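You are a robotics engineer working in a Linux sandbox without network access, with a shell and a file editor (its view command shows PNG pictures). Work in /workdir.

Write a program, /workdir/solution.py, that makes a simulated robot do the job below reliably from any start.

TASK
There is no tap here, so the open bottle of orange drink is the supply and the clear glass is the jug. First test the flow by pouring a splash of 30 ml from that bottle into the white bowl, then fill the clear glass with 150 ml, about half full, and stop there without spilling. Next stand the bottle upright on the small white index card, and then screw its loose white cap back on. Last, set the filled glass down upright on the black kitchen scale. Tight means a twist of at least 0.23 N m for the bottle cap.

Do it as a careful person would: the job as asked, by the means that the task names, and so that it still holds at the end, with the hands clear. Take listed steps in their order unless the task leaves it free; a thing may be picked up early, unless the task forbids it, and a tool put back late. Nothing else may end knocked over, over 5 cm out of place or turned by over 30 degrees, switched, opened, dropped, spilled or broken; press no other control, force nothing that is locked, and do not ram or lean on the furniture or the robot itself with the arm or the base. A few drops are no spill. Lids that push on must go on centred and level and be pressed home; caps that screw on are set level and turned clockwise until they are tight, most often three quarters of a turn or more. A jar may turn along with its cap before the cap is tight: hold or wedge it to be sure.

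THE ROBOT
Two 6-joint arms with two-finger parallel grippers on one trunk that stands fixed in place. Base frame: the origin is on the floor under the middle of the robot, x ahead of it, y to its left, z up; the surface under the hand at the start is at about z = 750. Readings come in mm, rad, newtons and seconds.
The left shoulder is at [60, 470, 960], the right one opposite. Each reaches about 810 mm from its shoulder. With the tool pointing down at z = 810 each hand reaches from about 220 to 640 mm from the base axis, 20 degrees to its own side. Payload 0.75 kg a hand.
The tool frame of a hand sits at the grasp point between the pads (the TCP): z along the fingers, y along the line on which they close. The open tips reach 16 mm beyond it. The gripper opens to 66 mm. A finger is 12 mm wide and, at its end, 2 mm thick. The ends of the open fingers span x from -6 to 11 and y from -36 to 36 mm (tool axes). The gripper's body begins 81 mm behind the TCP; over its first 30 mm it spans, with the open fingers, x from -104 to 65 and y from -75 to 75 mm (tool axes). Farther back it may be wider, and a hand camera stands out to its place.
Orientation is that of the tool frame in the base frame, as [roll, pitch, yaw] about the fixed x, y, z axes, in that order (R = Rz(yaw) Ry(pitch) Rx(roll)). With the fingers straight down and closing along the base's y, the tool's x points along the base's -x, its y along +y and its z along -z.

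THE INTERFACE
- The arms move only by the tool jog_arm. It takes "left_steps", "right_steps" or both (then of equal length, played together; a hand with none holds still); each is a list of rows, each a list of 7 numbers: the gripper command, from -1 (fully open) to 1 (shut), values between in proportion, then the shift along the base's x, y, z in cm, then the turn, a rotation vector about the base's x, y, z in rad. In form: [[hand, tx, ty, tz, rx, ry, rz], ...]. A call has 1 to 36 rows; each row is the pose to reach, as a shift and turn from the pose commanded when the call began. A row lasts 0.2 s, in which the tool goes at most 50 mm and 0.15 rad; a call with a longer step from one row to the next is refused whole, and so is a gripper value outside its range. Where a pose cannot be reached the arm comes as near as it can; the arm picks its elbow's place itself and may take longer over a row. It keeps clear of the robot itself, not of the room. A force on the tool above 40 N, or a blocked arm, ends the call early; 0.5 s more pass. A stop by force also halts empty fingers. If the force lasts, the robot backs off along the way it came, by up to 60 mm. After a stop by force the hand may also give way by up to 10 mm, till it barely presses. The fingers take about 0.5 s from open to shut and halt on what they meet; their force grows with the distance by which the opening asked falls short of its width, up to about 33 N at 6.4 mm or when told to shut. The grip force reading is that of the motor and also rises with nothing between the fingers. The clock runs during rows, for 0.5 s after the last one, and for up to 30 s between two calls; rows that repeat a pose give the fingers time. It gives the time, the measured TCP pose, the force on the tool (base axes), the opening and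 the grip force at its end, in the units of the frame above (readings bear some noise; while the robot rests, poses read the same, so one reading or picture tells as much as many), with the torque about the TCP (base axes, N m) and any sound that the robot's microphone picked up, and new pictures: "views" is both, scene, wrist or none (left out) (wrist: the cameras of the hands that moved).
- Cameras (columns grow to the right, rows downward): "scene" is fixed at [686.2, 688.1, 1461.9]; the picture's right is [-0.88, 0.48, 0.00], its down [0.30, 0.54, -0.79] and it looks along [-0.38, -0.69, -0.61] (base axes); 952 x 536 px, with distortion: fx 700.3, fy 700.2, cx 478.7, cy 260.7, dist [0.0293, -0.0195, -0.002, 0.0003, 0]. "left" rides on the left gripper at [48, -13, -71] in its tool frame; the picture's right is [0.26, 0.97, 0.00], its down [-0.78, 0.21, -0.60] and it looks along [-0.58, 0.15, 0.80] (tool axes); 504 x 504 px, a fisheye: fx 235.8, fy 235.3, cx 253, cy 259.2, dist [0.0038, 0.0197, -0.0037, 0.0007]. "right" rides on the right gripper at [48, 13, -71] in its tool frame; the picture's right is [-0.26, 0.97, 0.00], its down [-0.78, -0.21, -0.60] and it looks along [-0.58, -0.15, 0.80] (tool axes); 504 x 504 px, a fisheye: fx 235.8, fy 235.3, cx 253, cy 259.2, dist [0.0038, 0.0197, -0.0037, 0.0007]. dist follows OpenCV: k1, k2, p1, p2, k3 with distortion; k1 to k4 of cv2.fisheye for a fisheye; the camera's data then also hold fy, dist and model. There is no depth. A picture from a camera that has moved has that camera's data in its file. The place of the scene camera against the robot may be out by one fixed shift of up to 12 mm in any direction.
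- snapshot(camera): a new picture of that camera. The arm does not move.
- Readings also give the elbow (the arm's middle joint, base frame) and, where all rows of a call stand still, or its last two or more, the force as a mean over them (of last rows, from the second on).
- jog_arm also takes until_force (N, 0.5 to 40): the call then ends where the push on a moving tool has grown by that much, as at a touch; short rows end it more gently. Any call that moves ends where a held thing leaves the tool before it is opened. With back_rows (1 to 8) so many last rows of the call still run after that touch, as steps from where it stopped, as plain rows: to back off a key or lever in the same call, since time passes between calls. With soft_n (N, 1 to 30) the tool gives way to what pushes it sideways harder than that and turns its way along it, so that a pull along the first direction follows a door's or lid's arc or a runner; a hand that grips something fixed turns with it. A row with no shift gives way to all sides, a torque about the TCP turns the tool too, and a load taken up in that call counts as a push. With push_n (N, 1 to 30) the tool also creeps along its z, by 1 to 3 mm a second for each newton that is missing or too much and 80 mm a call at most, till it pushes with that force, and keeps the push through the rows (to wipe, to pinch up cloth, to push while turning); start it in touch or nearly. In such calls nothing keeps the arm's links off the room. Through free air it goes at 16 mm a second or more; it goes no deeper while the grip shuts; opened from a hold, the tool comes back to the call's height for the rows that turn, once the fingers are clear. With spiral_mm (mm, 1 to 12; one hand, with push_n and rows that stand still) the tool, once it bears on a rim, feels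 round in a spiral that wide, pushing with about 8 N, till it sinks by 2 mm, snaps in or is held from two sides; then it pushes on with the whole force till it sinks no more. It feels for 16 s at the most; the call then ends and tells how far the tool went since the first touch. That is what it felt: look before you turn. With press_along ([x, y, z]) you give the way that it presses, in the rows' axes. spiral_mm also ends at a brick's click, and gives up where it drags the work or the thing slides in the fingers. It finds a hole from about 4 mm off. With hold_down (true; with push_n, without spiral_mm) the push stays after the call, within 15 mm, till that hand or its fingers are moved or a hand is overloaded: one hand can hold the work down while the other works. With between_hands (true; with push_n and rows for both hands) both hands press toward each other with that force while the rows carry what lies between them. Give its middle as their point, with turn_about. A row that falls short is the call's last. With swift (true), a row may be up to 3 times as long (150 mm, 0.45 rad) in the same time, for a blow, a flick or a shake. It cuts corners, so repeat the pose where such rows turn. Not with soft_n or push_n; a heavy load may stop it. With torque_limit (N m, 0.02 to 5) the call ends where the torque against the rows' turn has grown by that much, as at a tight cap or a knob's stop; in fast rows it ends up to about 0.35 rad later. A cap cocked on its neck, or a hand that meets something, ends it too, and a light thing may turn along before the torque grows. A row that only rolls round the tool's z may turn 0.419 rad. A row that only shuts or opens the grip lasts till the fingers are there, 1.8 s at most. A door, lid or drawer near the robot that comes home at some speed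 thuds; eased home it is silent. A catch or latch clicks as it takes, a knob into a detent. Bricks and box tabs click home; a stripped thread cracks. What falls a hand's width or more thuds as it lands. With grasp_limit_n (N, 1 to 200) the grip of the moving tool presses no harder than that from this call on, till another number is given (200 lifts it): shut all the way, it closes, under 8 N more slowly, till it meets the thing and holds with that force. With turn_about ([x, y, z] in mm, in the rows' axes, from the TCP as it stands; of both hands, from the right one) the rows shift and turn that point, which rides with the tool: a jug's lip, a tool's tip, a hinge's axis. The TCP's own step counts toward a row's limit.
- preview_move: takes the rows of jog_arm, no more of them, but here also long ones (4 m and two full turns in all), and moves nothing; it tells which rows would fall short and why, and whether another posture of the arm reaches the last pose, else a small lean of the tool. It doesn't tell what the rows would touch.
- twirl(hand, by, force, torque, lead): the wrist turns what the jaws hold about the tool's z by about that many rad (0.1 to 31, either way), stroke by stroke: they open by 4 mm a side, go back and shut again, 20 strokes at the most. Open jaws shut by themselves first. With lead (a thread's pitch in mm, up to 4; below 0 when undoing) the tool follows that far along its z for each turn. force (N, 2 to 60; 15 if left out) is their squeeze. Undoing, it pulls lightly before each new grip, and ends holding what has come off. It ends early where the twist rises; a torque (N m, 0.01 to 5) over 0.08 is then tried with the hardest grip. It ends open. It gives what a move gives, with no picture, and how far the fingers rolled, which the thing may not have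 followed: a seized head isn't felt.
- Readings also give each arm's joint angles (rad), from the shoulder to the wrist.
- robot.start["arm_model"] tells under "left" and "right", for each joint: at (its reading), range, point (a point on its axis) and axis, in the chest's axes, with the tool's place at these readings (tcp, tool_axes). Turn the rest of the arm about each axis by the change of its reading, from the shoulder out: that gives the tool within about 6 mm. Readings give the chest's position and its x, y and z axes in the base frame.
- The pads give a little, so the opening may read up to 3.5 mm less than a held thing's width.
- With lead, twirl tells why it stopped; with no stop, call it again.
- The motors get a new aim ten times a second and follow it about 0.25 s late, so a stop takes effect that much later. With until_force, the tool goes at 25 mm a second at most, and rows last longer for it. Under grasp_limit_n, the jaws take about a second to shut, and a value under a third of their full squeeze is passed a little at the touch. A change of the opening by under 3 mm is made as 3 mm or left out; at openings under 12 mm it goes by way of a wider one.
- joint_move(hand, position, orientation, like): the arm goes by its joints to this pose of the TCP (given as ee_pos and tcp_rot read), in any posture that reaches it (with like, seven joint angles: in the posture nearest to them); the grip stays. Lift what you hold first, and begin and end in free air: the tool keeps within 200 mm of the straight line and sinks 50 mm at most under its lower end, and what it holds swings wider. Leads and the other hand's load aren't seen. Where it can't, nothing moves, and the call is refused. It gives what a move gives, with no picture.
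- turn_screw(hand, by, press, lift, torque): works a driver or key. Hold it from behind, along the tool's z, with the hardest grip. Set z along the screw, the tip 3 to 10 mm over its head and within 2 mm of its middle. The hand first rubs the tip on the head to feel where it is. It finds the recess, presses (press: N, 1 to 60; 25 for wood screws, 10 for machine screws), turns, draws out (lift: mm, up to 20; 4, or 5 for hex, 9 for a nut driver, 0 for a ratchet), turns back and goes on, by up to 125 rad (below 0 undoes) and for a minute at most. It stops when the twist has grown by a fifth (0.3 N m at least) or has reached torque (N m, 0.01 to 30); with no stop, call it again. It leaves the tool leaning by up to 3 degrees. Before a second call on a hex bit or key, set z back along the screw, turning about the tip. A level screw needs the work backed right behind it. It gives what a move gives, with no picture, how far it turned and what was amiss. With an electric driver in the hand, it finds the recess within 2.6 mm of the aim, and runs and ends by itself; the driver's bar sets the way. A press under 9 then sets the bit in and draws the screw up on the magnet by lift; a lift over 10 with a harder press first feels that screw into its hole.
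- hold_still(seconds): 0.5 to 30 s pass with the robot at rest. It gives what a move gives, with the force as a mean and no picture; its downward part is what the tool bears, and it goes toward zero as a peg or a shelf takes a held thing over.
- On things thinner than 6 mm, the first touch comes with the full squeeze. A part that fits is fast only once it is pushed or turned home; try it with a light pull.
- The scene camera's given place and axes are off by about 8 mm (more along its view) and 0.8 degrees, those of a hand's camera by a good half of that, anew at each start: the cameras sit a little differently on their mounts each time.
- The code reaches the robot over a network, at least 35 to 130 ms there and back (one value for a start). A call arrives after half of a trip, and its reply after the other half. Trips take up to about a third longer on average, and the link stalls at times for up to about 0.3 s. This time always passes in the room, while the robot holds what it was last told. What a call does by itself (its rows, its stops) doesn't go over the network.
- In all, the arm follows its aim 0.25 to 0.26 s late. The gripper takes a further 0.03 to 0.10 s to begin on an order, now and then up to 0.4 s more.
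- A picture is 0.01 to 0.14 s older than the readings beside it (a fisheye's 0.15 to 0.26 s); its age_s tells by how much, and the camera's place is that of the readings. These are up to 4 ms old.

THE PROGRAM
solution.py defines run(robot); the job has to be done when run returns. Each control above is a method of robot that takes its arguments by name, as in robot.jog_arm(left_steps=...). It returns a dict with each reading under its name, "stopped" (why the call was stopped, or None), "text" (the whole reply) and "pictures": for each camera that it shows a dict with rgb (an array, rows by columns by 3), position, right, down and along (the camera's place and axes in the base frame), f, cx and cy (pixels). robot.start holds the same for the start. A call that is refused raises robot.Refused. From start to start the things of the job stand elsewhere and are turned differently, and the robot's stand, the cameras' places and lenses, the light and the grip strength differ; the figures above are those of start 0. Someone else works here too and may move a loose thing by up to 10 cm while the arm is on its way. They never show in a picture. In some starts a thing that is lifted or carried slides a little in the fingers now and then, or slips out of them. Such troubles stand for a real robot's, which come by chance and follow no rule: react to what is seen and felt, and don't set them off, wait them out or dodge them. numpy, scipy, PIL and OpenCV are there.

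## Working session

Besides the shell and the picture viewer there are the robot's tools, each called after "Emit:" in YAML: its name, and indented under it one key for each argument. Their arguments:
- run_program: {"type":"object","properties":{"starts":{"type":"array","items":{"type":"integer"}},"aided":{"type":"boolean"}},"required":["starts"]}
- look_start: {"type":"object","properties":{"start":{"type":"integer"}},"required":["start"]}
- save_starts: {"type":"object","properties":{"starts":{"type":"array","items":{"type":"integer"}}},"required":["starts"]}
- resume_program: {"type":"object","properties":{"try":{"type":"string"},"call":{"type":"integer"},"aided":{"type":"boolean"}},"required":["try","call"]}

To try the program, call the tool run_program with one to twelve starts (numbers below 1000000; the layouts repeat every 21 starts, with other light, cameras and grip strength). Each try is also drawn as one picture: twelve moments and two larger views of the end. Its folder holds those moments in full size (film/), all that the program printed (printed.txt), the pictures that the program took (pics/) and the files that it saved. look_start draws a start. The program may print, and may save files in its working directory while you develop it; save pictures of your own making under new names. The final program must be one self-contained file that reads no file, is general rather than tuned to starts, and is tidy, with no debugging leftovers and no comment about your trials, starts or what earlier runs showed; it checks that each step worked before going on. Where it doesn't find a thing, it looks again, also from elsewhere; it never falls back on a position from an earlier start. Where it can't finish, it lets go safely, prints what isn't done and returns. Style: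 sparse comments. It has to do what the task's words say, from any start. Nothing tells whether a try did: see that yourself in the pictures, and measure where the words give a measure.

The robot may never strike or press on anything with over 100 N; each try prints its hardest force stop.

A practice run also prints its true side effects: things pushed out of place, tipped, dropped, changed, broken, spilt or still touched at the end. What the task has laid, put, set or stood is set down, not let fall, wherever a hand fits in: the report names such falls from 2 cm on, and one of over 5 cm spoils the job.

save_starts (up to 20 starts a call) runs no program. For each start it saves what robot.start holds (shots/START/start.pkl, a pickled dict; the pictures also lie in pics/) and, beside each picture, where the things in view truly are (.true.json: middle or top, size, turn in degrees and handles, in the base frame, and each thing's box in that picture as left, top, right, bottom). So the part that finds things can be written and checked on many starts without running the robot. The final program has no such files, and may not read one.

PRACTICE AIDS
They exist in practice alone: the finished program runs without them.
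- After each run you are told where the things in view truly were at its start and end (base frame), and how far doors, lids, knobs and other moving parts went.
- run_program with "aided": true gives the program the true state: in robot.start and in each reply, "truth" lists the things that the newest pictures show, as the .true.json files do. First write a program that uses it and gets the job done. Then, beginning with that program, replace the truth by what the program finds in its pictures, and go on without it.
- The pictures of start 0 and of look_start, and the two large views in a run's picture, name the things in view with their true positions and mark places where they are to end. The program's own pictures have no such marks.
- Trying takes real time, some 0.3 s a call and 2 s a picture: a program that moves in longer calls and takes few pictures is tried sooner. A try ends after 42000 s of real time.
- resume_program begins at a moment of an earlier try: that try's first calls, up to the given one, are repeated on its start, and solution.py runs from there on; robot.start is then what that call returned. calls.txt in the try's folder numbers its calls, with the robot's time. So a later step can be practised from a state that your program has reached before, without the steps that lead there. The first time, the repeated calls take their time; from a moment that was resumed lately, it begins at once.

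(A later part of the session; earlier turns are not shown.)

```bash
cd /workdir && cat src/b_vision.py
```

```text
Edge = namedtuple('Edge', 'points tangents layer contrast width')
Shape = namedtuple('Shape', 'name outline size height yaws')
Seen = namedtuple('Seen', 'place up yaw score level')


def circle(radius, z, count, layer, contrast, width=0.0):
    """With a width, a line that is brighter than both sides; without, an area that is brighter than what is round it.

    A negative contrast means darker.
    """
    a = np.pi * (2 * np.arange(count) + 1) / count
    return Edge(np.c_[radius * np.cos(a), radius * np.sin(a), 0 * a + z], np.c_[-np.sin(a), np.cos(a), 0 * a], layer, contrast, width)


def strokes(ends, count, layer, contrast):
    """Straight edges, each given by its two ends, with the area on their left."""
    u = (np.arange(count)[:, None] + 0.5) / count
    ends = np.array(ends, float)
    points = [a + (b - a) * u for a, b in ends]
    tangents = [(b - a) / np.linalg.norm(b - a) + 0 * u for a, b in ends]
    return Edge(np.vstack(points), np.vstack(tangents), layer, contrast, 0.0)


def rectangle(x, y, corner, count, layer, contrast):
    a, b = x - corner, y - corner
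    ends = [[(x, -b, 0), (x, b, 0)], [(a, y, 0), (-a, y, 0)], [(-x, b, 0), (-x, -b, 0)], [(-a, -y, 0), (a, -y, 0)]]
    return strokes(ends, count, layer, contrast)


def flanks(radius, low, high, away, count, layer, contrast):
    """The two sides of an upright cylinder, seen from so far along -x."""
    x = -radius * min(radius / away, 0.9)
    y = np.sqrt(radius ** 2 - x ** 2)
    return strokes([[(x, -y, low), (x, -y, high)], [(x, y, high), (x, y, low)]], count, layer, contrast)


def bottle_outline(away):
    """The pale ring on the neck, the label's upper edge, its sides, its orange band and the drink near the foot."""
    return [circle(19.4, 0, 40, 'white', 0.08, 4.0), circle(35, -49.5, 28, 'any', 0.13), flanks(35, -78, -54, away, 4, 'any', 0.13),
            flanks(35, -99, -87, away, 4, 'drink', 0.12), flanks(35, -175, -150, away, 5, 'drink', 0.12)]


BOTTLE = Shape('bottle', bottle_outline, 18, 187, None)
CAPPED = BOTTLE._replace(outline=lambda away: [circle(20.0, 21.5, 36, 'any', 0.13), *bottle_outline(away)[1:]])
BOTTLE_RINGS = (22, 0), (36, -44), (36, -187)
NECK = Shape('neck', lambda away: bottle_outline(away)[:1], 20, 187, [0])
CAP = Shape('cap', lambda away: [circle(20.0, 0, 36, 'white', 0.18)], 20, 15, [0])
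BOWL = Shape('bowl', lambda away: [circle(74.5, 0, 48, 'white', 0.2)], 75, 68, [0])
GLASS = Shape('glass', lambda away: [circle(37.5, 0, 56, 'bright', -0.08, 2.0)], 30, 92, [0])
CARD = Shape('card', lambda away: [rectangle(63.5, 38, 4, 10, 'white', 0.2)], 55, 2, np.arange(20) * np.pi / 20)
SCALE = Shape('scale', lambda away: [rectangle(85, 110, 22, 12, 'bright', -0.2)], 100, 18, np.arange(20) * np.pi / 20)


class View:
    """One picture of a hand's camera."""

    def __init__(self, picture, centre, axes, tcp=None, hidden=()):
        self.lens, self.centre, self.axes, self.tcp = picture, centre, axes, tcp
        self.rgb = cv2.GaussianBlur(picture['rgb'].astype(np.float32), (0, 0), 0.6)
        red, green, blue = cv2.split(self.rgb)
        self.layers = {'white': self.rgb.min(2) + 8, 'bright': self.rgb.max(2) + 8, 'pale': (blue + 8) / (red + 8),
                       'drink': 0.25 + np.clip((red - green) / (red + green + 16), 0.1, 0.6)}
        rows, columns = red.shape
        self.clear = np.zeros((rows, columns), np.uint8)
        cv2.circle(self.clear, (columns // 2, rows // 2), int(0.495 * columns), 1, -1)
        self.clear[[0, -1]] = self.clear[:, [0, -1]] = 0
        for corners in hidden:
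            cv2.fillPoly(self.clear, [self.project(corners).round().astype(np.int32)], 0)
        self.clear = cv2.erode(self.clear, np.ones((5, 5), np.uint8))

    def hide(self, place, up, *rings):
        """Leave out what lies behind a round thing, given by the radii and heights of its rings."""
        points = np.vstack([circle(radius, z, 24, None, 0).points for radius, z in rings]) @ tilt_to(up).T + place
        cv2.fillPoly(self.clear, [cv2.convexHull(self.project(points).round().astype(np.int32))], 0)
        return self

    def project(self, points):
        x, y, z = np.moveaxis((points - self.centre) @ self.axes, -1, 0)
        radius = np.hypot(x, y) + 1e-9
        angle = np.arctan2(radius, z)
        scale = angle * np.polyval([*self.lens['dist'][::-1], 1], np.minimum(angle, 1.4) ** 2) / radius
        return np.stack([self.lens['cx'] + self.lens['f'] * scale * x, self.lens['cy'] + self.lens['fy'] * scale * y], -1)

    def standing(self, place, up, points):
        """The pixels of points on a thing at this levelled place."""
        return self.project(self.tcp + (place + points - self.tcp) @ tilt_to(up).T)

    def sample(self, layer, pixels):
        flat = pixels.reshape(-1, 2)
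        values = map_coordinates(layer, [flat[:, 1], flat[:, 0]], order=int(layer.dtype != np.uint8), mode='nearest')
        return values.reshape(pixels.shape[:-1])

    def trace(self, points, tangents):
        """Pixels of an outline's points, and the directions to its area."""
        pixels = self.project(points)
        along = self.project(points + 0.5 * tangents) - pixels
        return pixels, along[..., ::-1] * [1, -1] / np.linalg.norm(along, axis=-1, keepdims=True)

    def gap(self, edge, distance):
        return 1.3 + 0.62 * edge.width * self.lens['f'] / distance

    def response(self, edge, gap, read):
        """1 where the picture shows this edge with its usual contrast; read(layer, k) reads k pixels inward."""
        def contrast(a, b):
            return (a - b) / (a + b) / edge.contrast

        if edge.layer == 'any':
            value = np.hypot(*(contrast(read(self.layers[name], gap), read(self.layers[name], -gap)) for name in ('bright', 'pale')))
            return np.minimum(value, value ** 0.3)
        layer = self.layers[edge.layer]
        inside, outside = read(layer, gap), read(layer, -gap)
        if not edge.width:
            return contrast(inside, outside)
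        middle = sum(read(layer, k * (gap - 1.3)) for k in (-0.7, -0.25, 0.25, 0.7)) / 4
        sides = np.stack([contrast(middle, inside), contrast(middle, outside)])
        return 0.75 * sides.min(0) + 0.25 * sides.max(0)

    def across(self, edge, pixels, inward, gap):
        return self.response(edge, gap, lambda layer, k: self.sample(layer, pixels + k * inward))

    def candidates(self, shape, near, radius):
        """The likeliest places and turns of a thing that stands on the table; the first two lie close to near."""
        near = at(near, TABLE + shape.height)
        distance = np.linalg.norm(near - self.centre)
        step = max(0.13 * shape.size, 2.2 * distance / self.lens['f'])
        sight = (near - self.centre) / distance
        frame = tilt_to(sight)
        across, depths = np.arange(-radius - 25, radius + 25, step), np.arange(-radius - 25, radius + 25, 0.07 * distance)
        places = near + np.stack(np.meshgrid(across, across, depths), -1).reshape(-1, 3) @ frame.T
        slack = 20 + 0.06 * np.hypot(*(places - self.centre).T[:2])
        places = places[(np.hypot(*(places - near).T[:2]) < radius + 0.04 * distance) & (np.abs(places[:, 2] - near[2]) < slack)]
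        places = places[np.linalg.norm(places - self.centre, axis=1) > 0.5 * distance]
        if not len(places):
            return []
        facing = np.arctan2(*(places - self.centre).T[1::-1])
        edges = shape.outline(span(near, self.centre))[:2 if distance < 220 else None]
        maps = [self.edge_maps(edge, distance, int(round(0.6 * step * self.lens['f'] / distance))) for edge in edges]
        best, turns = np.zeros(len(places)), np.zeros(len(places))
        for yaw in [facing] if shape.yaws is None else [np.full(1, yaw) for yaw in shape.yaws]:
            spin, total, seen = Rotation.from_euler('z', yaw).as_matrix().transpose(0, 2, 1), 0.0, 0.0
            for edge, stack in zip(edges, maps):
                pixels, inward = self.trace(places[:, None] + edge.points[::2] @ spin, edge.tangents[::2] @ spin)
                u, v = np.moveaxis(np.clip(pixels.round().astype(int), 0, np.array(self.clear.shape[::-1]) - 1), -1, 0)
                sector = np.round(np.arctan2(inward[..., 1], inward[..., 0]) * len(stack) / (2 * np.pi)).astype(int)
                total = total + (stack[sector % len(stack), v, u] * self.clear[v, u]).sum(1)
                seen = seen + (0.4 + 0.6 * self.clear[v, u]).sum(1)
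            turns = np.where(total / seen > best, yaw, turns)
            best = np.maximum(best, total / seen)
        found, pixels = [], self.project(places)
        for within in [35] * 2 + [np.inf] * 6:
            i = int(np.argmax(best * (np.hypot(*(places - near).T[:2]) < within)))
            if best[i] > 0.2:
                found.append((places[i], turns[i]))
            best[np.linalg.norm(pixels - pixels[i], axis=1) < 0.22 * shape.size * self.lens['f'] / distance] = 0
        return found

    def edge_maps(self, edge, distance, slack):
        gap, maps = self.gap(edge, distance) + 0.4, []
        for angle in np.arange(16) * np.pi / 8:
            def read(layer, k):
                return cv2.warpAffine(layer, np.c_[np.eye(2), -k * heading(angle)[:2]], layer.shape[::-1],
                                      borderMode=cv2.BORDER_REPLICATE)

            maps.append(cv2.dilate(np.clip(self.response(edge, gap, read), 0, 1), np.ones((2 * slack + 1, 2 * slack + 1), np.uint8)))
        return np.array(maps)

    def settle(self, edges, posed, start, spread, ranges):
        """Fit the numbers that place some edges; posed(numbers, points) gives the points in the base frame."""
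        numbers, spread = np.array(start, float), np.array(spread, float)
        points = np.vstack([edge.points for edge in edges])
        for reach in ranges:
            offsets = np.arange(-reach, reach + 0.01, 0.25)
            targets, normals, strength, visible = [], [], [], []
            for edge in edges:
                here = posed(numbers, edge.points)
                pixels, inward = self.trace(here, posed(numbers, edge.points + edge.tangents) - here)
                gap = self.gap(edge, np.linalg.norm(here - self.centre, axis=1))[:, None, None]
                value = self.across(edge, pixels[:, None] + offsets[:, None] * inward[:, None], inward[:, None], gap)
                pick = np.argmax(value * (1 - 0.3 * (offsets / reach) ** 2), 1)
                targets.append(pixels + offsets[pick, None] * inward)
                normals.append(inward)
                strength.append(np.clip(value[np.arange(len(pick)), pick], 0, 1))
                visible.append(self.sample(self.clear, pixels))
            targets, normals, strength, visible = map(np.concatenate, (targets, normals, strength, visible))

            def misses(trial):
                return ((self.project(posed(trial, points)) - targets) * normals).sum(1)

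            for _ in range(4):
                miss = misses(numbers)
                weight = strength * visible / 0.9 / np.sqrt(1 + (miss / (0.25 * reach + 0.3)) ** 2)
                slopes = np.array([(misses(numbers + 1e-4 * row) - miss) * 1e4 for row in np.diag(spread)]).T
                matrix = np.vstack([slopes * weight[:, None], np.eye(len(spread))])
                numbers -= spread * np.linalg.lstsq(matrix, np.r_[miss * weight, numbers / spread], rcond=None)[0]
        support = strength * visible * (np.abs(misses(numbers)) < 0.8 * ranges[-1])
        return numbers, float(support.sum() / (0.25 + 0.75 * visible).sum())

    def refine(self, shape, place, yaw):
        """Fit a standing thing, allowing for the camera being tilted against its readings."""
        def posed(numbers, points):
            spot = at(place[:2] + numbers[:2], TABLE + shape.height + numbers[2])
            turn = np.arctan2(*(spot - self.centre)[1::-1]) if shape.yaws is None else yaw + numbers[5]
            return self.centre + (points @ rot_z(turn).T + spot - self.centre) @ rot([*numbers[3:5], 0]).T

        size = shape.size * self.lens['f'] / np.linalg.norm(place - self.centre)
        ranges = [round(max(k * size, least)) for k, least in ((0.16, 4), (0.1, 3), (0.05, 2), (0.03, 2))]
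        start = [0, 0, place[2] - TABLE - shape.height, 0, 0, 0]
        free = shape.yaws is not None and len(shape.yaws) > 1
        edges = shape.outline(span(place, self.centre))
        numbers, score = self.settle(edges, posed, start, [300, 300, 8, 0.045, 0.045, 1 if free else 1e-3], ranges)
        found, tilt = posed(numbers, np.zeros((1, 3)))[0], rot([*numbers[3:5], 0])
        distance = np.linalg.norm(found - self.centre)
        odd = (numbers[2] / (18 + 0.04 * distance)) ** 4 + (np.hypot(*numbers[3:5]) / 0.2) ** 4
        odd += (np.linalg.norm(found - place) / (0.4 * distance)) ** 4
        if shape.name == 'cap' and distance > 170:
            top = self.sample(self.layers['white'], self.project(posed(numbers, np.vstack([k * edges[0].points for k in (0.2, 0.45, 0.7)]))))
            odd += (top.std() / top.mean() / 0.2) ** 4
        return Seen(found, tilt[:, 2], yaw + numbers[5], score / (1 + odd), self.tcp + tilt.T @ (found - self.tcp))

    def find(self, shape, near, radius):
        fits = [self.refine(shape, *candidate) for candidate in self.candidates(shape, near, radius)]
        best = max(fits, key=lambda fit: fit.score + 0.08 * (span(fit.level, near) < 35), default=None)
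        return best and self.polish(shape, best, near, radius + 40)

    def polish(self, shape, best, near, radius):
        for shift in np.vstack([np.eye(3), -np.eye(3)]) * 0.25 * shape.size:
            fit = self.refine(shape, best.place + shift, best.yaw)
            if fit.score > best.score + 0.02 and span(fit.place, near) < radius:
                best = fit
        return best

    def held(self, shape, place, up, lean, rise=8.0):
        """Fit a thing near the hand that is about at this place, give or take rise, and leans from up by about lean."""
        ahead = place - self.centre - up * ((place - self.centre) @ up)
        away = np.linalg.norm(ahead)
        frame = np.stack([ahead / away, np.cross(up, ahead / away), up], 1)

        def posed(numbers, points):
            return place + numbers[:3] + points @ (frame @ rot([*numbers[3:], 0])).T

        fits = [self.settle(shape.outline(away), posed, [*shift, 0, 0], [8, 8, rise, lean, lean], [9, 6, 4, 3, 2])
                for shift in np.vstack([np.zeros(3), 5 * frame.T, -5 * frame.T, -10 * up, -15 * up])]
        numbers, score = max(fits, key=lambda fit: fit[1])
        return Seen(place + numbers[:3], frame @ rot([*numbers[3:], 0])[:, 2], 0.0, score, place + numbers[:3])


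class Eye:
    """A hand's camera. It finds its true place on the hand from the outline of the fingers."""

    def __init__(self, arm):
        self.arm = arm
        picture = arm.bot.state['pictures'][arm.name]
        self.place = arm.R.T @ (np.array(picture['position']) - arm.p)
        self.axes = arm.R.T @ np.array([picture['right'], picture['down'], picture['along']], float).T
        self.given = self.place, self.axes
        self.backlit = [picture['rgb']]

    def finger(self, side, top, inner):
        """The corners of a fingertip, and points so far back along its two outer edges."""
        y = self.arm.opening / 2
        upper, lower = np.array([11, side * (y + 1.25), 16]), np.array([1, side * y, 16])
        return (upper + np.outer(top, [0.193, 0.457 * side, -1]), lower + np.outer(inner, [-0.364, 0.1 * side, -1]))

    def calibrate(self, picture):
        self.backlit.append(picture['rgb'])
        view, ends = View({**picture, 'rgb': np.max(self.backlit, 0)}, *self.given), []
        for side in (-1, 1):
            top, inner = self.finger(side, [2, 24], [36, 2, 0])
            ends += [pair[::-side] for pair in (inner[:2], inner[2] + [[2, 0, 0], [8, 0, 0]], top)]
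        edge = strokes(ends, 10, 'bright', -0.25)
        grid = np.arange(-15, 15.1, 1.5)
        shifts = np.stack(np.meshgrid(grid, grid, grid[::2]), -1).reshape(-1, 3)
        pixels, inward = view.trace(edge.points[::2] - shifts[:, None], edge.tangents[::2])
        shift = shifts[np.argmax(np.clip(view.across(edge, pixels, inward, 2.5), 0, 2).mean(1))]
        numbers, score = view.settle([edge], lambda k, points: view.centre + (points - k[:3] - view.centre) @ rot(k[3:]),
                                     [*shift, 0, 0, 0], [6, 6, 6, 0.005, 0.005, 0.005], [5, 3, 2])
        if score > 0.7:
            self.place, self.axes = view.centre + numbers[:3], rot(numbers[3:]) @ view.axes
        return score

    def view(self, picture):
        arm = self.arm
        if len(self.backlit) < 4 and arm.opening > 64:
            self.calibrate(picture)
        p, R, hidden = arm.p, arm.R, []
        for side in (-1, 1):
            top, inner = self.finger(side, np.linspace(80, 0, 9), np.linspace(0, 95, 9))
            hidden.append(p + np.vstack([top, inner, [-10, 150 * side, -80]]) @ R.T)
        return View(picture, p + R @ self.place, R @ self.axes, p, hidden)

    def look(self):
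        return self.view(self.arm.bot.call('snapshot', camera=self.arm.name)['pictures'][self.arm.name])


class Hold:
    """How a round thing sits in a hand: the middle of its top ring and its axis, in the tool's frame."""

    def __init__(self, eye, shape, place, up):
        arm = self.arm = eye.arm
        self.eye, self.shape, self.origin = eye, shape, (arm.p, arm.R)
        self.point, self.axis = arm.R.T @ (place - arm.p), arm.R.T @ up
        self.seen = self.inspect()
        self.first, self.up = self.point, arm.R @ self.axis

    @property
    def place(self):
        return self.arm.p + self.arm.R @ self.point

    @property
    def slide(self):
        return float((self.first - self.point) @ self.axis)

    def inspect(self, view=None):
        arm = self.arm
        seen = (view or self.eye.look()).held(self.shape, self.place, arm.R @ self.axis, 0.08 if self.shape.name == 'bottle' else 0.03)
        if seen.score > 0.42:
            axis = arm.R.T @ seen.up
            axis[1] *= self.shape is GLASS or self.shape.name == 'bottle' and abs(axis[1]) > 0.07
            self.point, self.axis = arm.R.T @ (seen.place - arm.p), axis / np.linalg.norm(axis)
        return seen.score > 0.42

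    def view(self, *rings):
        """A new picture without the held thing, whose shape is given as for View.hide."""
        return self.eye.look().hide(self.place, self.arm.R @ self.axis, *rings)

    def upright(self, R, up=None):
        """The orientation near this one in which the thing is as upright as it stood, or along up."""
        up = rot_z(rotvec(R @ self.origin[1].T)[2]) @ self.up if up is None else up
        return Rotation.align_vectors([up], [R @ self.axis])[0].as_matrix() @ R
```

```bash
cd /workdir && cat src/c_pour.py; cat dev/log.py; cat dev/harness.py; cat dev/f6.py dev/f7.py dev/build.py
```

```text
class Spout:
    """The mouth of the bottle in the left hand, over a vessel. The bottle tilts to the hand's right, about the fingers' length.

    Offsets are (ahead, left, up) from over the vessel's middle.
    """

    READY, LAST = 1.15, 1.75
    BESIDE = (-25, 25, 0)
    LOOKOUTS = (-45, 60, 10), (-20, 60, 10), BESIDE, (-45, 130, 40), (25, 60, 40), (-45, -10, 40), (-105, 60, 40), (40, 120, 40)
    LAG, GLANCE = 0.9, 0.17

    def __init__(self, hold, shape, place):
        self.hold, self.arm, self.shape = hold, hold.arm, shape
        self.place, self.up, self.yaw = place, UP, 0.0
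        self.over = (-12, 14, -12) if shape is BOWL else (14, 10, 0)
        self.face()

    @property
    def tilt(self):
        return float(np.arccos(self.arm.R @ self.hold.axis @ self.up))

    def pose(self, tilt, offset):
        """The hand's pose, high enough for the bottle's foot to clear everything."""
        hold, level = self.hold, tool(self.yaw, 0.06, np.pi)
        R = tilt_to(self.up) @ rot(heading(self.yaw) * tilt) @ tilt_to(level @ hold.axis).T @ level
        rise = max(92 + 232 * np.cos(tilt) + 35.5 * np.sin(tilt), 150)
        mouth = self.place + rot_z(self.yaw) @ offset + (rise - self.shape.height) * UP
        return mouth - R @ (hold.point + 17 * hold.axis), R

    def room(self, offset):
        """How much room the bottle's foot, the hand's body and the wrist have to the robot's stand and in the arm's reach."""
        p, R = self.pose(self.READY, offset)
        foot, body = p + R @ (self.hold.point - 187 * self.hold.axis), p + R @ [-104, 0, -96]
        reach = self.arm.reach(p, R)
        return min(foot[0] - 225, span(body, self.arm.shoulder) - 135, reach - 165, Arm.EASY_REACH - reach)

    def face(self):
        def room(yaw):
            self.yaw = yaw
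            return min(self.room(self.BESIDE), self.room(self.over), 30)

        self.yaw = max(self.arm.bearing(self.place) + np.arange(0.4, 1.3, 0.05), key=room)

    def checked(self, stopped):
        if stopped:
            raise Trouble(f'the left arm was stopped: {stopped}')

    def sweep(self, tilt, offset, step=0.06):
        start = self.tilt
        path = [start + (tilt - start) * u for u in ease(int(abs(tilt - start) / step) + 1)]
        self.checked(self.arm.follow([self.arm.inverse(*self.pose(angle, offset)) for angle in path]))

    def roll(self, *angles):
        """Tilt by the last joint alone, a row for each angle."""
        self.checked(self.arm.send([self.arm.aim + [0, 0, 0, 0, 0, self.arm.side * angle] for angle in angles]))

    def locate(self, radius):
        """Much of the vessel is hidden, so a poor fit counts only where the vessel is expected."""
        seen = self.hold.view(*BOTTLE_RINGS).find(self.shape, self.place, radius)
        if not seen or seen.score < (0.44 if span(seen.level, self.place) < 35 else 0.55):
            return False
        self.place, self.up = seen.level, seen.up
        return True

    def arrive(self):
        """Come to the side of the vessel, from which it can be seen. If it is not there, look from all round."""
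        for offset in self.LOOKOUTS:
            if offset is self.BESIDE or self.room(offset) > 0:
                if self.tilt < 0.5:
                    self.arm.line(*self.pose(0, offset), step=22, turn=0.06, within=8)
                    self.sweep(self.READY, offset)
                self.arm.line(*self.pose(self.READY, offset), step=16, within=8)
                if self.locate(130):
                    return self.face()
        raise Trouble(f'the {self.shape.name} was not found')

    def aim(self):
        """Bring the mouth over the vessel; gives whether the vessel is still there."""
        for _ in range(4):
            self.arm.line(*self.pose(self.READY, self.BESIDE), step=14, turn=0.03, within=3)
            if not self.locate(25):
                return False
            if span(self.pose(self.READY, self.BESIDE)[0], self.arm.p) < 6:
                break
        self.arm.line(*self.pose(self.READY, self.over), step=10, turn=0.03, within=2.5)
        return True

    def pour(self, gauge):
        """Pour until the gauge shows its target; gives whether it does."""
        self.sweep(gauge.START, self.over, 0.035)
        amount = gauge()
        for attempt in range(4):
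            if amount > gauge.TARGET - gauge.SLACK or self.tilt > self.LAST - 0.15:
                break
            if attempt:
                self.roll(0.05, 0.085, 0.1)
            self.run_to(gauge)
            self.roll(-0.06, -0.095, -0.11, -0.11, -0.11, -0.11)
            amount = (gauge() + gauge()) / 2
        return amount > gauge.TARGET - gauge.SLACK

    def run_to(self, gauge):
        """Tilt on while the flow is too weak, and end when what is under way will make up the target."""
        history, clock, glances = [], self.arm.bot.state['t'], 0
        for _ in range(400):
            clock, glances = clock + self.GLANCE, glances + 1
            history.append((clock, gauge()))
            recent = np.array([entry for entry in history if entry[0] > clock - gauge.MEMORY])
            if len(recent) < 2:
                continue
            flow, amount = np.polyfit(recent[:, 0] - clock, recent[:, 1], 1)
            missing = gauge.TARGET - amount
            if missing < np.clip(flow, 0, 20) * self.LAG or self.tilt > self.LAST:
                return
            if glances >= 2 and flow < np.clip(missing / 4, 2.5, gauge.FLOW):
                self.roll(gauge.STEP if missing > 60 else 0.011)
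                clock, glances = self.arm.bot.state['t'], 0

    def leave(self):
        """Turn the bottle upright again, even if it slides meanwhile."""
        if self.arm.opening > 25 and self.tilt > 0.3:
            width, self.arm.held_width = self.arm.held_width, 25.0
            self.sweep(0, self.over)
            self.arm.held_width = width


class BowlGauge:
    """The deeper the pool in the white bowl, the less blue comes back from its floor. Gives ml."""

    TARGET, SLACK, FLOW = 30, 8, 2.5
    START, STEP, MEMORY = 1.345, 0.011, 1.25
    FLOOR = np.vstack([circle(radius, -60, 3 * radius, None, 0).points for radius in range(3, 32, 2)])
    WALL = np.vstack([circle(radius, z, 120, None, 0).points for radius, z in ((68, -12), (65, -21), (62, -29))])

    def __init__(self):
        self.spout, self.dry = None, None

    def colours(self, view, points):
        pixels = view.standing(self.spout.place, self.spout.up, points)
        pixels = pixels[view.sample(view.clear, pixels) > 0]
        red, blue = (view.sample(view.rgb[..., channel], pixels) + 2 for channel in (0, 2))
        if len(red) < 40:
            raise Trouble('the inside of the bowl cannot be seen')
        return red, np.log(red / blue)

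    def __call__(self):
        view = self.spout.hold.view(*BOTTLE_RINGS)
        (wall_red, wall), (floor_red, floor) = self.colours(view, self.WALL), self.colours(view, self.FLOOR)
        lit = 0.45 * min(np.percentile(wall_red, 80), floor_red.max())
        tint = floor[floor_red > lit].mean() - np.median(wall[wall_red > lit])
        self.dry = tint if self.dry is None else min(self.dry, tint)
        return 52 * (tint - self.dry) + 52 * (tint - self.dry) ** 2


class GlassGauge:
    """The right camera looks at the glass from the side. The drink's width gives the scale, the rim the zero. Gives ml."""

    TARGET, SLACK, FLOW = 150, 12, 20
    START, STEP, MEMORY = 1.385, 0.023, 2.4
    DEPTHS, ACROSS = np.arange(18, 76, 0.5), np.arange(-60, 60, 0.5)
    WALL = np.array([[-36 * heading(angle) - UP * depth for angle in np.linspace(-0.8, 0.8, 17)] for depth in DEPTHS])
    LEAST = 40

    def __init__(self, eye, place, up):
        view = eye.look()
        place = view.tcp + tilt_to(up) @ (place - view.tcp)
        rim = view.held(GLASS, place, up, 0.01)
        self.eye, self.rim, self.widths = eye, rim.place if rim.score > 0.3 else place, []
        self.frame = tilt_to(up) @ rot_z(np.arctan2(*(self.rim - view.centre)[1::-1]))

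    def redness(self, view, points):
        pixels = view.project(self.rim + points @ self.frame.T)
        red, green = (view.sample(view.rgb[..., channel], pixels) + 4 for channel in (0, 1))
        return np.median((red - green) / (red + green), 1)

    def __call__(self):
        view = self.eye.look()
        redness = self.redness(view, self.WALL)
        clear, full = np.median(redness[:30]), redness.max()
        if full - clear < 0.22:
            return self.LEAST
        depth = self.DEPTHS[np.argmax(redness > (clear + full) / 2)]
        if depth < 58:
            band = np.array([[(0, y, -depth - below) for below in range(3, 16)] for y in self.ACROSS])
            drink = np.cumsum(np.clip(self.redness(view, band) - clear, 0, 0.35) - 0.14)
            self.widths.append(np.clip(0.5 * (np.argmax(drink) - np.argmin(drink[:np.argmax(drink) + 1])), 60, 85))
        return max(150 + 4.07 * (41.3 - depth * 72 / np.median(self.widths[-15:] or 72)), self.LEAST)

def _wrap(cls, name):
    f = getattr(cls, name)
    def g(self, *a, **k):
        old = TAG[0]; TAG[0] = name
        try: return f(self, *a, **k)
        finally: TAG[0] = old
    setattr(cls, name, g)
for _n in ('survey', 'take_bottle', 'hoist_bottle', 'put_back', 'stand_bottle', 'onto_card', 'take_cap', 'hold_bottle', 'seat_cap', 'tighten_cap', 'take_glass', 'onto_scale', 'weigh_glass', 'pour', 'hands_off', 'cap_bottle', 'watch_glass'):
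    if hasattr(Job, _n): _wrap(Job, _n)
_find = View.find
def _lfind(self, shape, near, radius):
    s = _find(self, shape, near, radius)
    log('  find', TAG[0], shape.name, *(['none'] if s is None else [s.score, s.level, 'up', np.degrees(s.up[:2]), 'd', span(s.level, near)]))
    return s
View.find = _lfind
_held = View.held
def _lheld(self, shape, place, up, lean, *a):
    s = _held(self, shape, place, up, lean, *a); R = self.R
    log('  held', TAG[0], shape.name, s.score, 'at', R.T @ (s.place - self.tcp), 'axis', np.degrees(R.T @ s.up))
    return s
View.held = _lheld
_view = Eye.view
def _lview(self, picture):
    v = _view(self, picture); v.R = self.arm.R; return v
Eye.view = _lview
for _n in ('set_opening', 'lower', 'stretch', 'hoist', 'pick_up'):
    def _mk(name, f):
        def g(self, *a, **k):
            r = f(self, *a, **k); show(self, f'{name}{[round(float(x)) for x in a if isinstance(x, (int, float))]} {r if name == "lower" else ""}', *WATCH); return r
        return g
    setattr(Arm, _n, _mk(_n, getattr(Arm, _n)))
WATCH = ['bottle']

_on = Job.over_neck
def _lon(self, R):
    z = _on(self, R); log('  ring-cap', z - self.hold.place, 'true', true('bottle') + [0, 0, 77.5] - true('cap')); return z
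Job.over_neck = _lon
_on2 = Job.off_neck
def _lon2(self):
    d = _on2(self); log('  off_neck', d, 'true', true('bottle') - true('cap') + [0, 0, 77.5], told('cap', 'bottle')); return d
Job.off_neck = _lon2
_oc = Job.on_card
def _loc(self):
    s = _oc(self); log('  on_card', s, self.place['bottle'] - self.place['card'], 'true', true('bottle') - true('card')); return s
Job.on_card = _loc
_tc = Job.turn_cap; _tw = Job.twist; TW = []
def _ltw(self):
    t = _tw(self); TW.append(f"{self.turned:.2f}:{t:.2f}({-self.left.read('wrist_torque')[2]:.2f})"); return t
Job.twist = _ltw
def _ltc(self, pose, stroke):
    TW.clear(); r = _tc(self, pose, stroke)
    log('STROKE', r, 'of', stroke, *TW, 'left', self.left.opening, 'F', self.right.read('ft_force'), told('bottle', 'cap')); return r
Job.turn_cap = _ltc
_send = Arm.send
def _lsend(self, aims, **o):
    r = _send(self, aims, **o)
    if r and 'would meet' in r: log('SHORT', TAG[0], r)
    return r
Arm.send = _lsend
_ti = Trouble.__init__
def _lti(self, *a): log('TROUBLE', type(self).__name__, TAG[0], *a); _ti(self, *a)
Trouble.__init__ = _lti
JOB = []; NCALL = []
_c2 = Bot.call
def _c3(self, control, **a): NCALL.append(0); return _c2(self, control, **a)
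Bot.call = _c3
_si = Spout.__init__
def _lsi(self, *a): _si(self, *a); JOB[0].sp = self
Spout.__init__ = _lsi
def _gauged(cls):
    f = cls.__call__
    def g(self):
        old = TAG[0]; TAG[0] = 'G' + cls.__name__[0]; v = f(self); TAG[0] = old; sp = JOB[0].sp; t = TRUTH.get(NAMES['bottle'], {})
        log('  gauge', cls.__name__[0], len(NCALL) - 1, sp.arm.bot.state['t'], 'ml', float(v), 'tilt', np.degrees(sp.tilt), t.get('tilt'), 'g', sp.arm.opening, 'wall', round(time.time() - T0)); return v
    cls.__call__ = g
_gauged(BowlGauge); _gauged(GlassGauge)
def steps(robot, before=None):
    j = Job(robot); JOB[:] = [j]
    for (name, step), watch in zip(j.steps(), (['bottle'], ['bottle', 'card'], ['bottle', 'cap'], ['glass'])):
        WATCH[:] = watch; step(); log('DID', name, j.bot.state['t'], told(*NAMES))
        if 'card' in name: log('STOOD spot', j.spot_on_card() - j.place['card'], 'to_left', j.to_left)
    return j


# ---- dev harness
import builtins, pickle, signal, time, traceback
_LOG = open('log.txt', 'w'); CALLS = []; TRUTH = {}; T0 = time.time(); TAG = ['']
def log(*a): builtins.print(*[np.round(x, 1) if isinstance(x, np.ndarray) else round(x, 2) if isinstance(x, float) else x for x in a], file=_LOG, flush=True)
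def _truth(r):
    for t in r.get('truth') or []:
        if t['centre'][0] < 720 or t['name'] not in ('sports drink bottle', 'bottle cap'): TRUTH[t['name']] = t
_call = Bot.call
def _logged(self, control, **a):
    r = _call(self, control, **a); _truth(r)
    e = {k: v for k, v in self.state.items() if k not in ('pictures', 'text', 'arm_model', 'truth')}
    e.update(control=control, wall=time.time() - T0, tag=TAG[0], truth={k: dict(v) for k, v in TRUTH.items()}, aim={x.name: x.aim.copy() for x in (self.left, self.right)},
             args={k: v for k, v in a.items() if 'steps' not in k}, stopped=r.get('stopped'),
             pictures={c: {k: (cv2.imencode('.png', v)[1] if k == 'rgb' else v) for k, v in p.items()} for c, p in (r.get('pictures') or {}).items()})
    pickle.dump(e, _DUMP); _DUMP.flush()
    if r.get('stopped'): log('STOP', self.state['t'], TAG[0], r['stopped'][:110])
    return r
_DUMP = open('calls.pkl', 'wb'); Bot.call = _logged
NAMES = dict(bottle='sports drink bottle', cap='bottle cap', card='index card', bowl='cereal bowl', glass='tumbler', scale='kitchen scale')
def true(n): return np.array(TRUTH[NAMES[n]]['centre'], float)
def told(*ns): return ' '.join(f"{n}{[int(v) for v in t['centre']]}y{t['yaw']:.0f}t{t.get('tilt')}".replace(' ', '') for n in ns for t in [TRUTH.get(NAMES[n])] if t)
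def show(arm, tag, *ns): log(tag, arm.bot.state['t'], arm.name[0], arm.p, 'F', np.round(arm.read('ft_force')).astype(int).tolist(), 'Tz', float(arm.read('wrist_torque') @ arm.R[:, 2]), 'g', arm.opening, told(*ns))
def shot(bot, cam, tag): TAG[0] = tag; r = bot.call('snapshot', camera=cam); TAG[0] = ''; return r
class Watchdog(BaseException): pass
def _alarm(*a): raise Watchdog()
def watched(fn, robot, minutes):
    pickle.dump({k: v for k, v in robot.start.items()}, open('start.pkl', 'wb'))
    signal.signal(signal.SIGALRM, _alarm); signal.alarm(int(minutes * 60)); _truth(robot.start)
    try: fn(robot)
    except BaseException: log(traceback.format_exc()[-900:]); builtins.print('ended by exception')
    log('real minutes', (time.time() - T0) / 60)
# dry run: tilt to 70 deg only; in some starts the left hand lets go after the first stroke
def _dry(self, gauge):
    TAG[0] = 'dry'; self.sweep(1.21, self.over, 0.035); gauge(); self.arm.send([self.arm.aim] * 15); gauge();
    shot(self.arm.bot, 'scene', 'dryscene'); TAG[0] = 'pour'
    log('DRY', self.shape.name, 'point', self.hold.point, 'axis', np.degrees(self.hold.axis), 'g', self.arm.opening, 'q', self.arm.q, told('bottle', self.shape.name))
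    JOB[0].bottle_weight += 0.01 * gauge.TARGET
    return True
Spout.pour = _dry
_tc3 = Job.turn_cap
def _force(self, pose, stroke):
    first = self.turned == 0; r = _tc3(self, pose, stroke)
    if first and int(self.bot.robot.start['left_ee_pos'][0]) % 3 == 0: log('FORCED release'); self.left.release()
    return r
Job.turn_cap = _force
def go(robot): steps(robot)
def run(robot): watched(go, robot, 45)
def go(robot): steps(robot)
def run(robot): watched(go, robot, 170)
import sys,glob
parts=sorted(glob.glob('/workdir/src/*.py'))
s='\n\n'.join(open(f).read() for f in parts)
if len(sys.argv)>1: s+=open('/workdir/dev/harness.py').read()+''.join(open(f).read() for f in sys.argv[1:])
compile(s,'solution.py','exec'); open('/workdir/solution.py','w').write(s); print(len(s.split('\n')),'lines')
```

```bash
cd /workdir && cat dev/fake.py dev/fakepour.py; cat dev/ed.py
```

```text
# perfect stand-in (kinematics + fake vision) for offline checks; run from tmp/
exec(open('/workdir/solution.py').read())
import json,glob,sys
def things(n):
    out={}
    for m in (n,(n+21)%42):
      for f in glob.glob(f'/workdir/shots/{m}/pics/*.true.json'):
        for t in json.load(open(f))['things']:
            if t['centre'][0]<720: out.setdefault(t['name'],t)
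    return out
HALF=dict(bottle=85,cap=7.5,card=1,bowl=34,glass=46,scale=9)
class Fake:
    Refused=KeyError
    def __init__(s,n):
        s.start=pickle.load(open(f'/workdir/shots/{n}/start.pkl','rb')); T=things(n); b=Bot(s); s.arms=dict(left=b.left,right=b.right)
        s.top={k:np.array(T[v]['centre'],float)+UP*HALF[k] for k,v in NAMES.items()}; s.yaw={k:np.radians(T[v]['yaw']) for k,v in NAMES.items()}; s.ax={k:UP for k in NAMES}
        s.q={h:a.q for h,a in s.arms.items()}; s.cmd={h:a.forward(a.q)[:2] for h,a in s.arms.items()}; s.t=0; s.w=dict(left=66.,right=66.); s.att={}; s.turn=0; s.worst={}; s.start['truth']=s.rep()['truth']; s.said=set()
    def rep(s,stop=None):
        r={'t':s.t,'stopped':stop,'text':'','truth':[dict(name=v,centre=(s.top[k]-s.ax[k]*HALF[k]).tolist(),yaw=np.degrees(s.yaw[k]),tilt=0,foot_top_z=0) for k,v in NAMES.items()]}
        for h,q in s.q.items(): r.update({f'{h}_joint angles':np.insert(q,2,0),f'{h}_grip_width':s.w[h],f'{h}_ft_force':[0,0,0],f'{h}_wrist_torque':np.array([0,0,.05+.45*(s.turn>4.71)])*(1 if h=='right' else -1)})
        return r
    def say(s,*a):
        if a[:3] not in s.said: s.said.add(a[:3]); print('  !!',*a,[f.name for f in traceback.extract_stack() if f.name not in ('g','say','to','jog_arm','call','_logged','send','_lsend','follow','<module>','go','carry')])
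    def to(s,h,p,R):
        a=s.arms[h]; q=a.inverse(p,R)+[0,.025,.006,0,.003,0]; q=q+a.yielding(q,a.load); p,R,_=a.forward(q)
        if h in s.att:
            k,pt,ax=s.att[h]; c=p+R@pt; c0=s.top[k]
            floor={'bottle':937+18*(span(c,s.top['scale'])<80),'glass':842+18*(span(c,s.top['scale'])<80),'cap':s.top['bottle'][2]+(23 if span(c,s.top['bottle'])<2.5 or c0[2]<s.top['bottle'][2]+30 else 32) if span(c,s.top['bottle'])<20 else 765}[k]
            if c[2]<floor and (R@ax)[2]>.9: q=a.inverse(p+UP*(floor-c[2]),R); p,R,_=a.forward(q)
            s.top[k],s.ax[k]=p+R@pt,R@ax
            if k=='bottle':
                if (s.top[k]-187*s.ax[k])[0]<222 or span(p+R@[-104,0,-96],a.shoulder)<130: s.say(TAG[0],'stand',round((s.top[k]-187*s.ax[k])[0]),round(span(p+R@[-104,0,-96],a.shoulder)))
                for o,r,z in (('glass',40,842),('bowl',75,818),('scale',120,768)):
                    for d in range(0,190,20):
                        c=s.top[k]-s.ax[k]*d; rr=18 if d<10 else 36; e=s.ax[k][2]
                        if span(c,s.top[o])<r+rr and c[2]-rr*np.sqrt(max(1-e*e,0))-7*e<z+3 and (o!='scale' or TAG[0] not in ('put_back','take_bottle','onto_card','weigh')): s.say(TAG[0],'bottle near',o,c.round())
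        if np.abs(q-s.q[h]).max()>.6 or np.any(q<a.LOW-.05) or np.any(q>a.HIGH+.05) or a.reach(p,R)>(596 if h=='left' and p[1]<0 else 570): s.say(TAG[0],h,'range',q.round(2),np.abs(q-s.q[h]).max().round(2),round(a.reach(p,R)))
        s.q[h]=q; held=s.att.get(h,[0])[0]
        gaps=[(round(a.room(p,R,s.top[k],r,z)),k[:2]) for k,r,z in (('bottle',36,905),('glass',40,842),('bowl',75,818)) if k!=held and not (k=='glass' and 'glass' in TAG[0] or k=='glass' and TAG[0]=='onto_scale' or k=='bottle' and h=='left' and span(p,s.top[k])<70)]
        o=s.arms['left' if h=='right' else 'right']; po,Ro,_=o.forward(s.q[o.name]); gaps.append((round(a.room_to(p,R,po,Ro)),'hands'))
        s.worst[TAG[0]]=min(s.worst.get(TAG[0],(999,'')),*gaps)
    def grip(s,h,g):
        p,R,_=s.arms[h].forward(s.q[h]); w=33*(1-g)
        for k,width,near in (('cap',40,np.linalg.norm(s.top['cap']-p)<20),('bottle',34.8,np.linalg.norm(s.top['bottle']-p)<14),('cone',52,np.linalg.norm(s.top['bottle']-p)<45 and h=='left'),('glass',2,abs(span(s.top['glass'],p)-38)<10 and p[2]<s.top['glass'][2])):
            if h in s.att: k=s.att[h][0]; width=s.w[h]; near=True
            if near and w<width:
                s.w[h]=width
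                if h not in s.att and k!='cone': s.att[h]=k,R.T@(s.top[k]-p),R.T@s.ax[k]
                return
        s.w[h]=w; s.att.pop(h,None)
    def joint_move(s,hand,position,orientation,like): s.cmd[hand]=np.array(position),Rotation.from_euler('xyz',orientation).as_matrix(); s.to(hand,*s.cmd[hand]); return s.rep()
    def jog_arm(s,**a):
        for h in s.q:
            p0,R0=s.cmd[h]
            for r in a.get(h+'_steps',[]):
                s.grip(h,r[0]); last=s.cmd[h][1]; s.cmd[h]=p0+10*np.array(r[1:4]),rot(r[4:])@R0; s.to(h,*s.cmd[h]); s.t+=.2
                if TAG[0]=='tighten_cap' and h in s.att: s.turn-=rotvec(s.cmd[h][1]@last.T)[2]
        s.t+=.5; return s.rep()
    def snapshot(s,camera): return s.rep()
    def hold_still(s,seconds): s.t+=seconds; return s.rep()
class FV:
    def hide(s,*a): return s
    def find(s,shape,*a): k='bottle' if shape.name=='neck' else shape.name; return Seen(F.top[k].copy(),F.ax[k].copy(),F.yaw[k],.95,F.top[k].copy())
    refine=polish=held=find
Eye.look=lambda s:FV()
import os
if os.path.exists('/workdir/dev/fakepour.py'): exec(open('/workdir/dev/fakepour.py').read())
for n in map(int,sys.argv[1:]):
    F=Fake(n); TRUTH.clear(); _truth(F.start)
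    try: go(F)
    except Exception as x: print('EXC',repr(x)[:90],[f.name for f in traceback.extract_tb(x.__traceback__)][-3:])
    print(n,round(F.t),'turn %.2f'%F.turn,*[f'{k[:8]}:{v[0]}{v[1]}' for k,v in F.worst.items() if v[0]<14])
# first-order flow model for the stand-in
FV.tcp=property(lambda s:np.zeros(3)); FV.centre=np.zeros(3)
def _flow(s,dt):
    if not hasattr(s,'ml'): s.ml=dict(bowl=0.,glass=0.); s.hist=[(0,dict(s.ml))]
    th=np.degrees(np.arccos(np.clip(s.ax['bottle'][2],-1,1)))
    for _ in range(10):
        ex=(th-ONSET)*21-sum(s.ml.values()); k='bowl' if span(s.top['bottle'],s.top['bowl'])<60 else 'glass'
        s.ml[k]+=max(ex,0)/3.5*dt/10
    s.clock=getattr(s,'clock',0)+dt; s.hist.append((s.clock,dict(s.ml)))
_jog=Fake.jog_arm
def _j(s,**a):
    _flow(s,.3); s.t+=.3; key=[k for k in a if 'steps' in k][0]; r=None
    if key=='left_steps' and s.ax['bottle'][2]<.5:
        p0,R0=s.cmd['left']
        for row in a[key]: s.cmd['left']=p0,R0; _jog(s,left_steps=[row]); s.t-=.5; _flow(s,.2)
        s.t+=.5; _flow(s,.5); return s.rep()
    return _jog(s,**a)
Fake.jog_arm=_j; ONSET=float(os.environ.get('ONSET',79))
def _seen(k):
    _flow(F,.17); F.t+=.17
    return [m for t,m in F.hist if t<=F.clock-.3][-1][k]+np.random.randn()*.4
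BowlGauge.__call__=lambda s:_seen('bowl'); GlassGauge.__call__=lambda s:max(_seen('glass'),40)
_go=go
def go(r):
    _go(r)
    if hasattr(F,'ml'): print([round(v) for v in F.ml.values()],'wet s',round(sum(b[0]-a[0] for a,b in zip(F.hist,F.hist[1:]) if a[1]!=b[1])),end=' ')
def sub(path, pairs):
    s=open(path).read()
    for a,b in pairs:
        assert s.count(a)==1,(path,s.count(a),a[:60])
        s=s.replace(a,b)
    open(path,'w').write(s)
def between(path,a,b,new):
    s=open(path).read(); i,j=s.index(a),s.index(b,s.index(a)); open(path,'w').write(s[:i]+new+s[j:])
```

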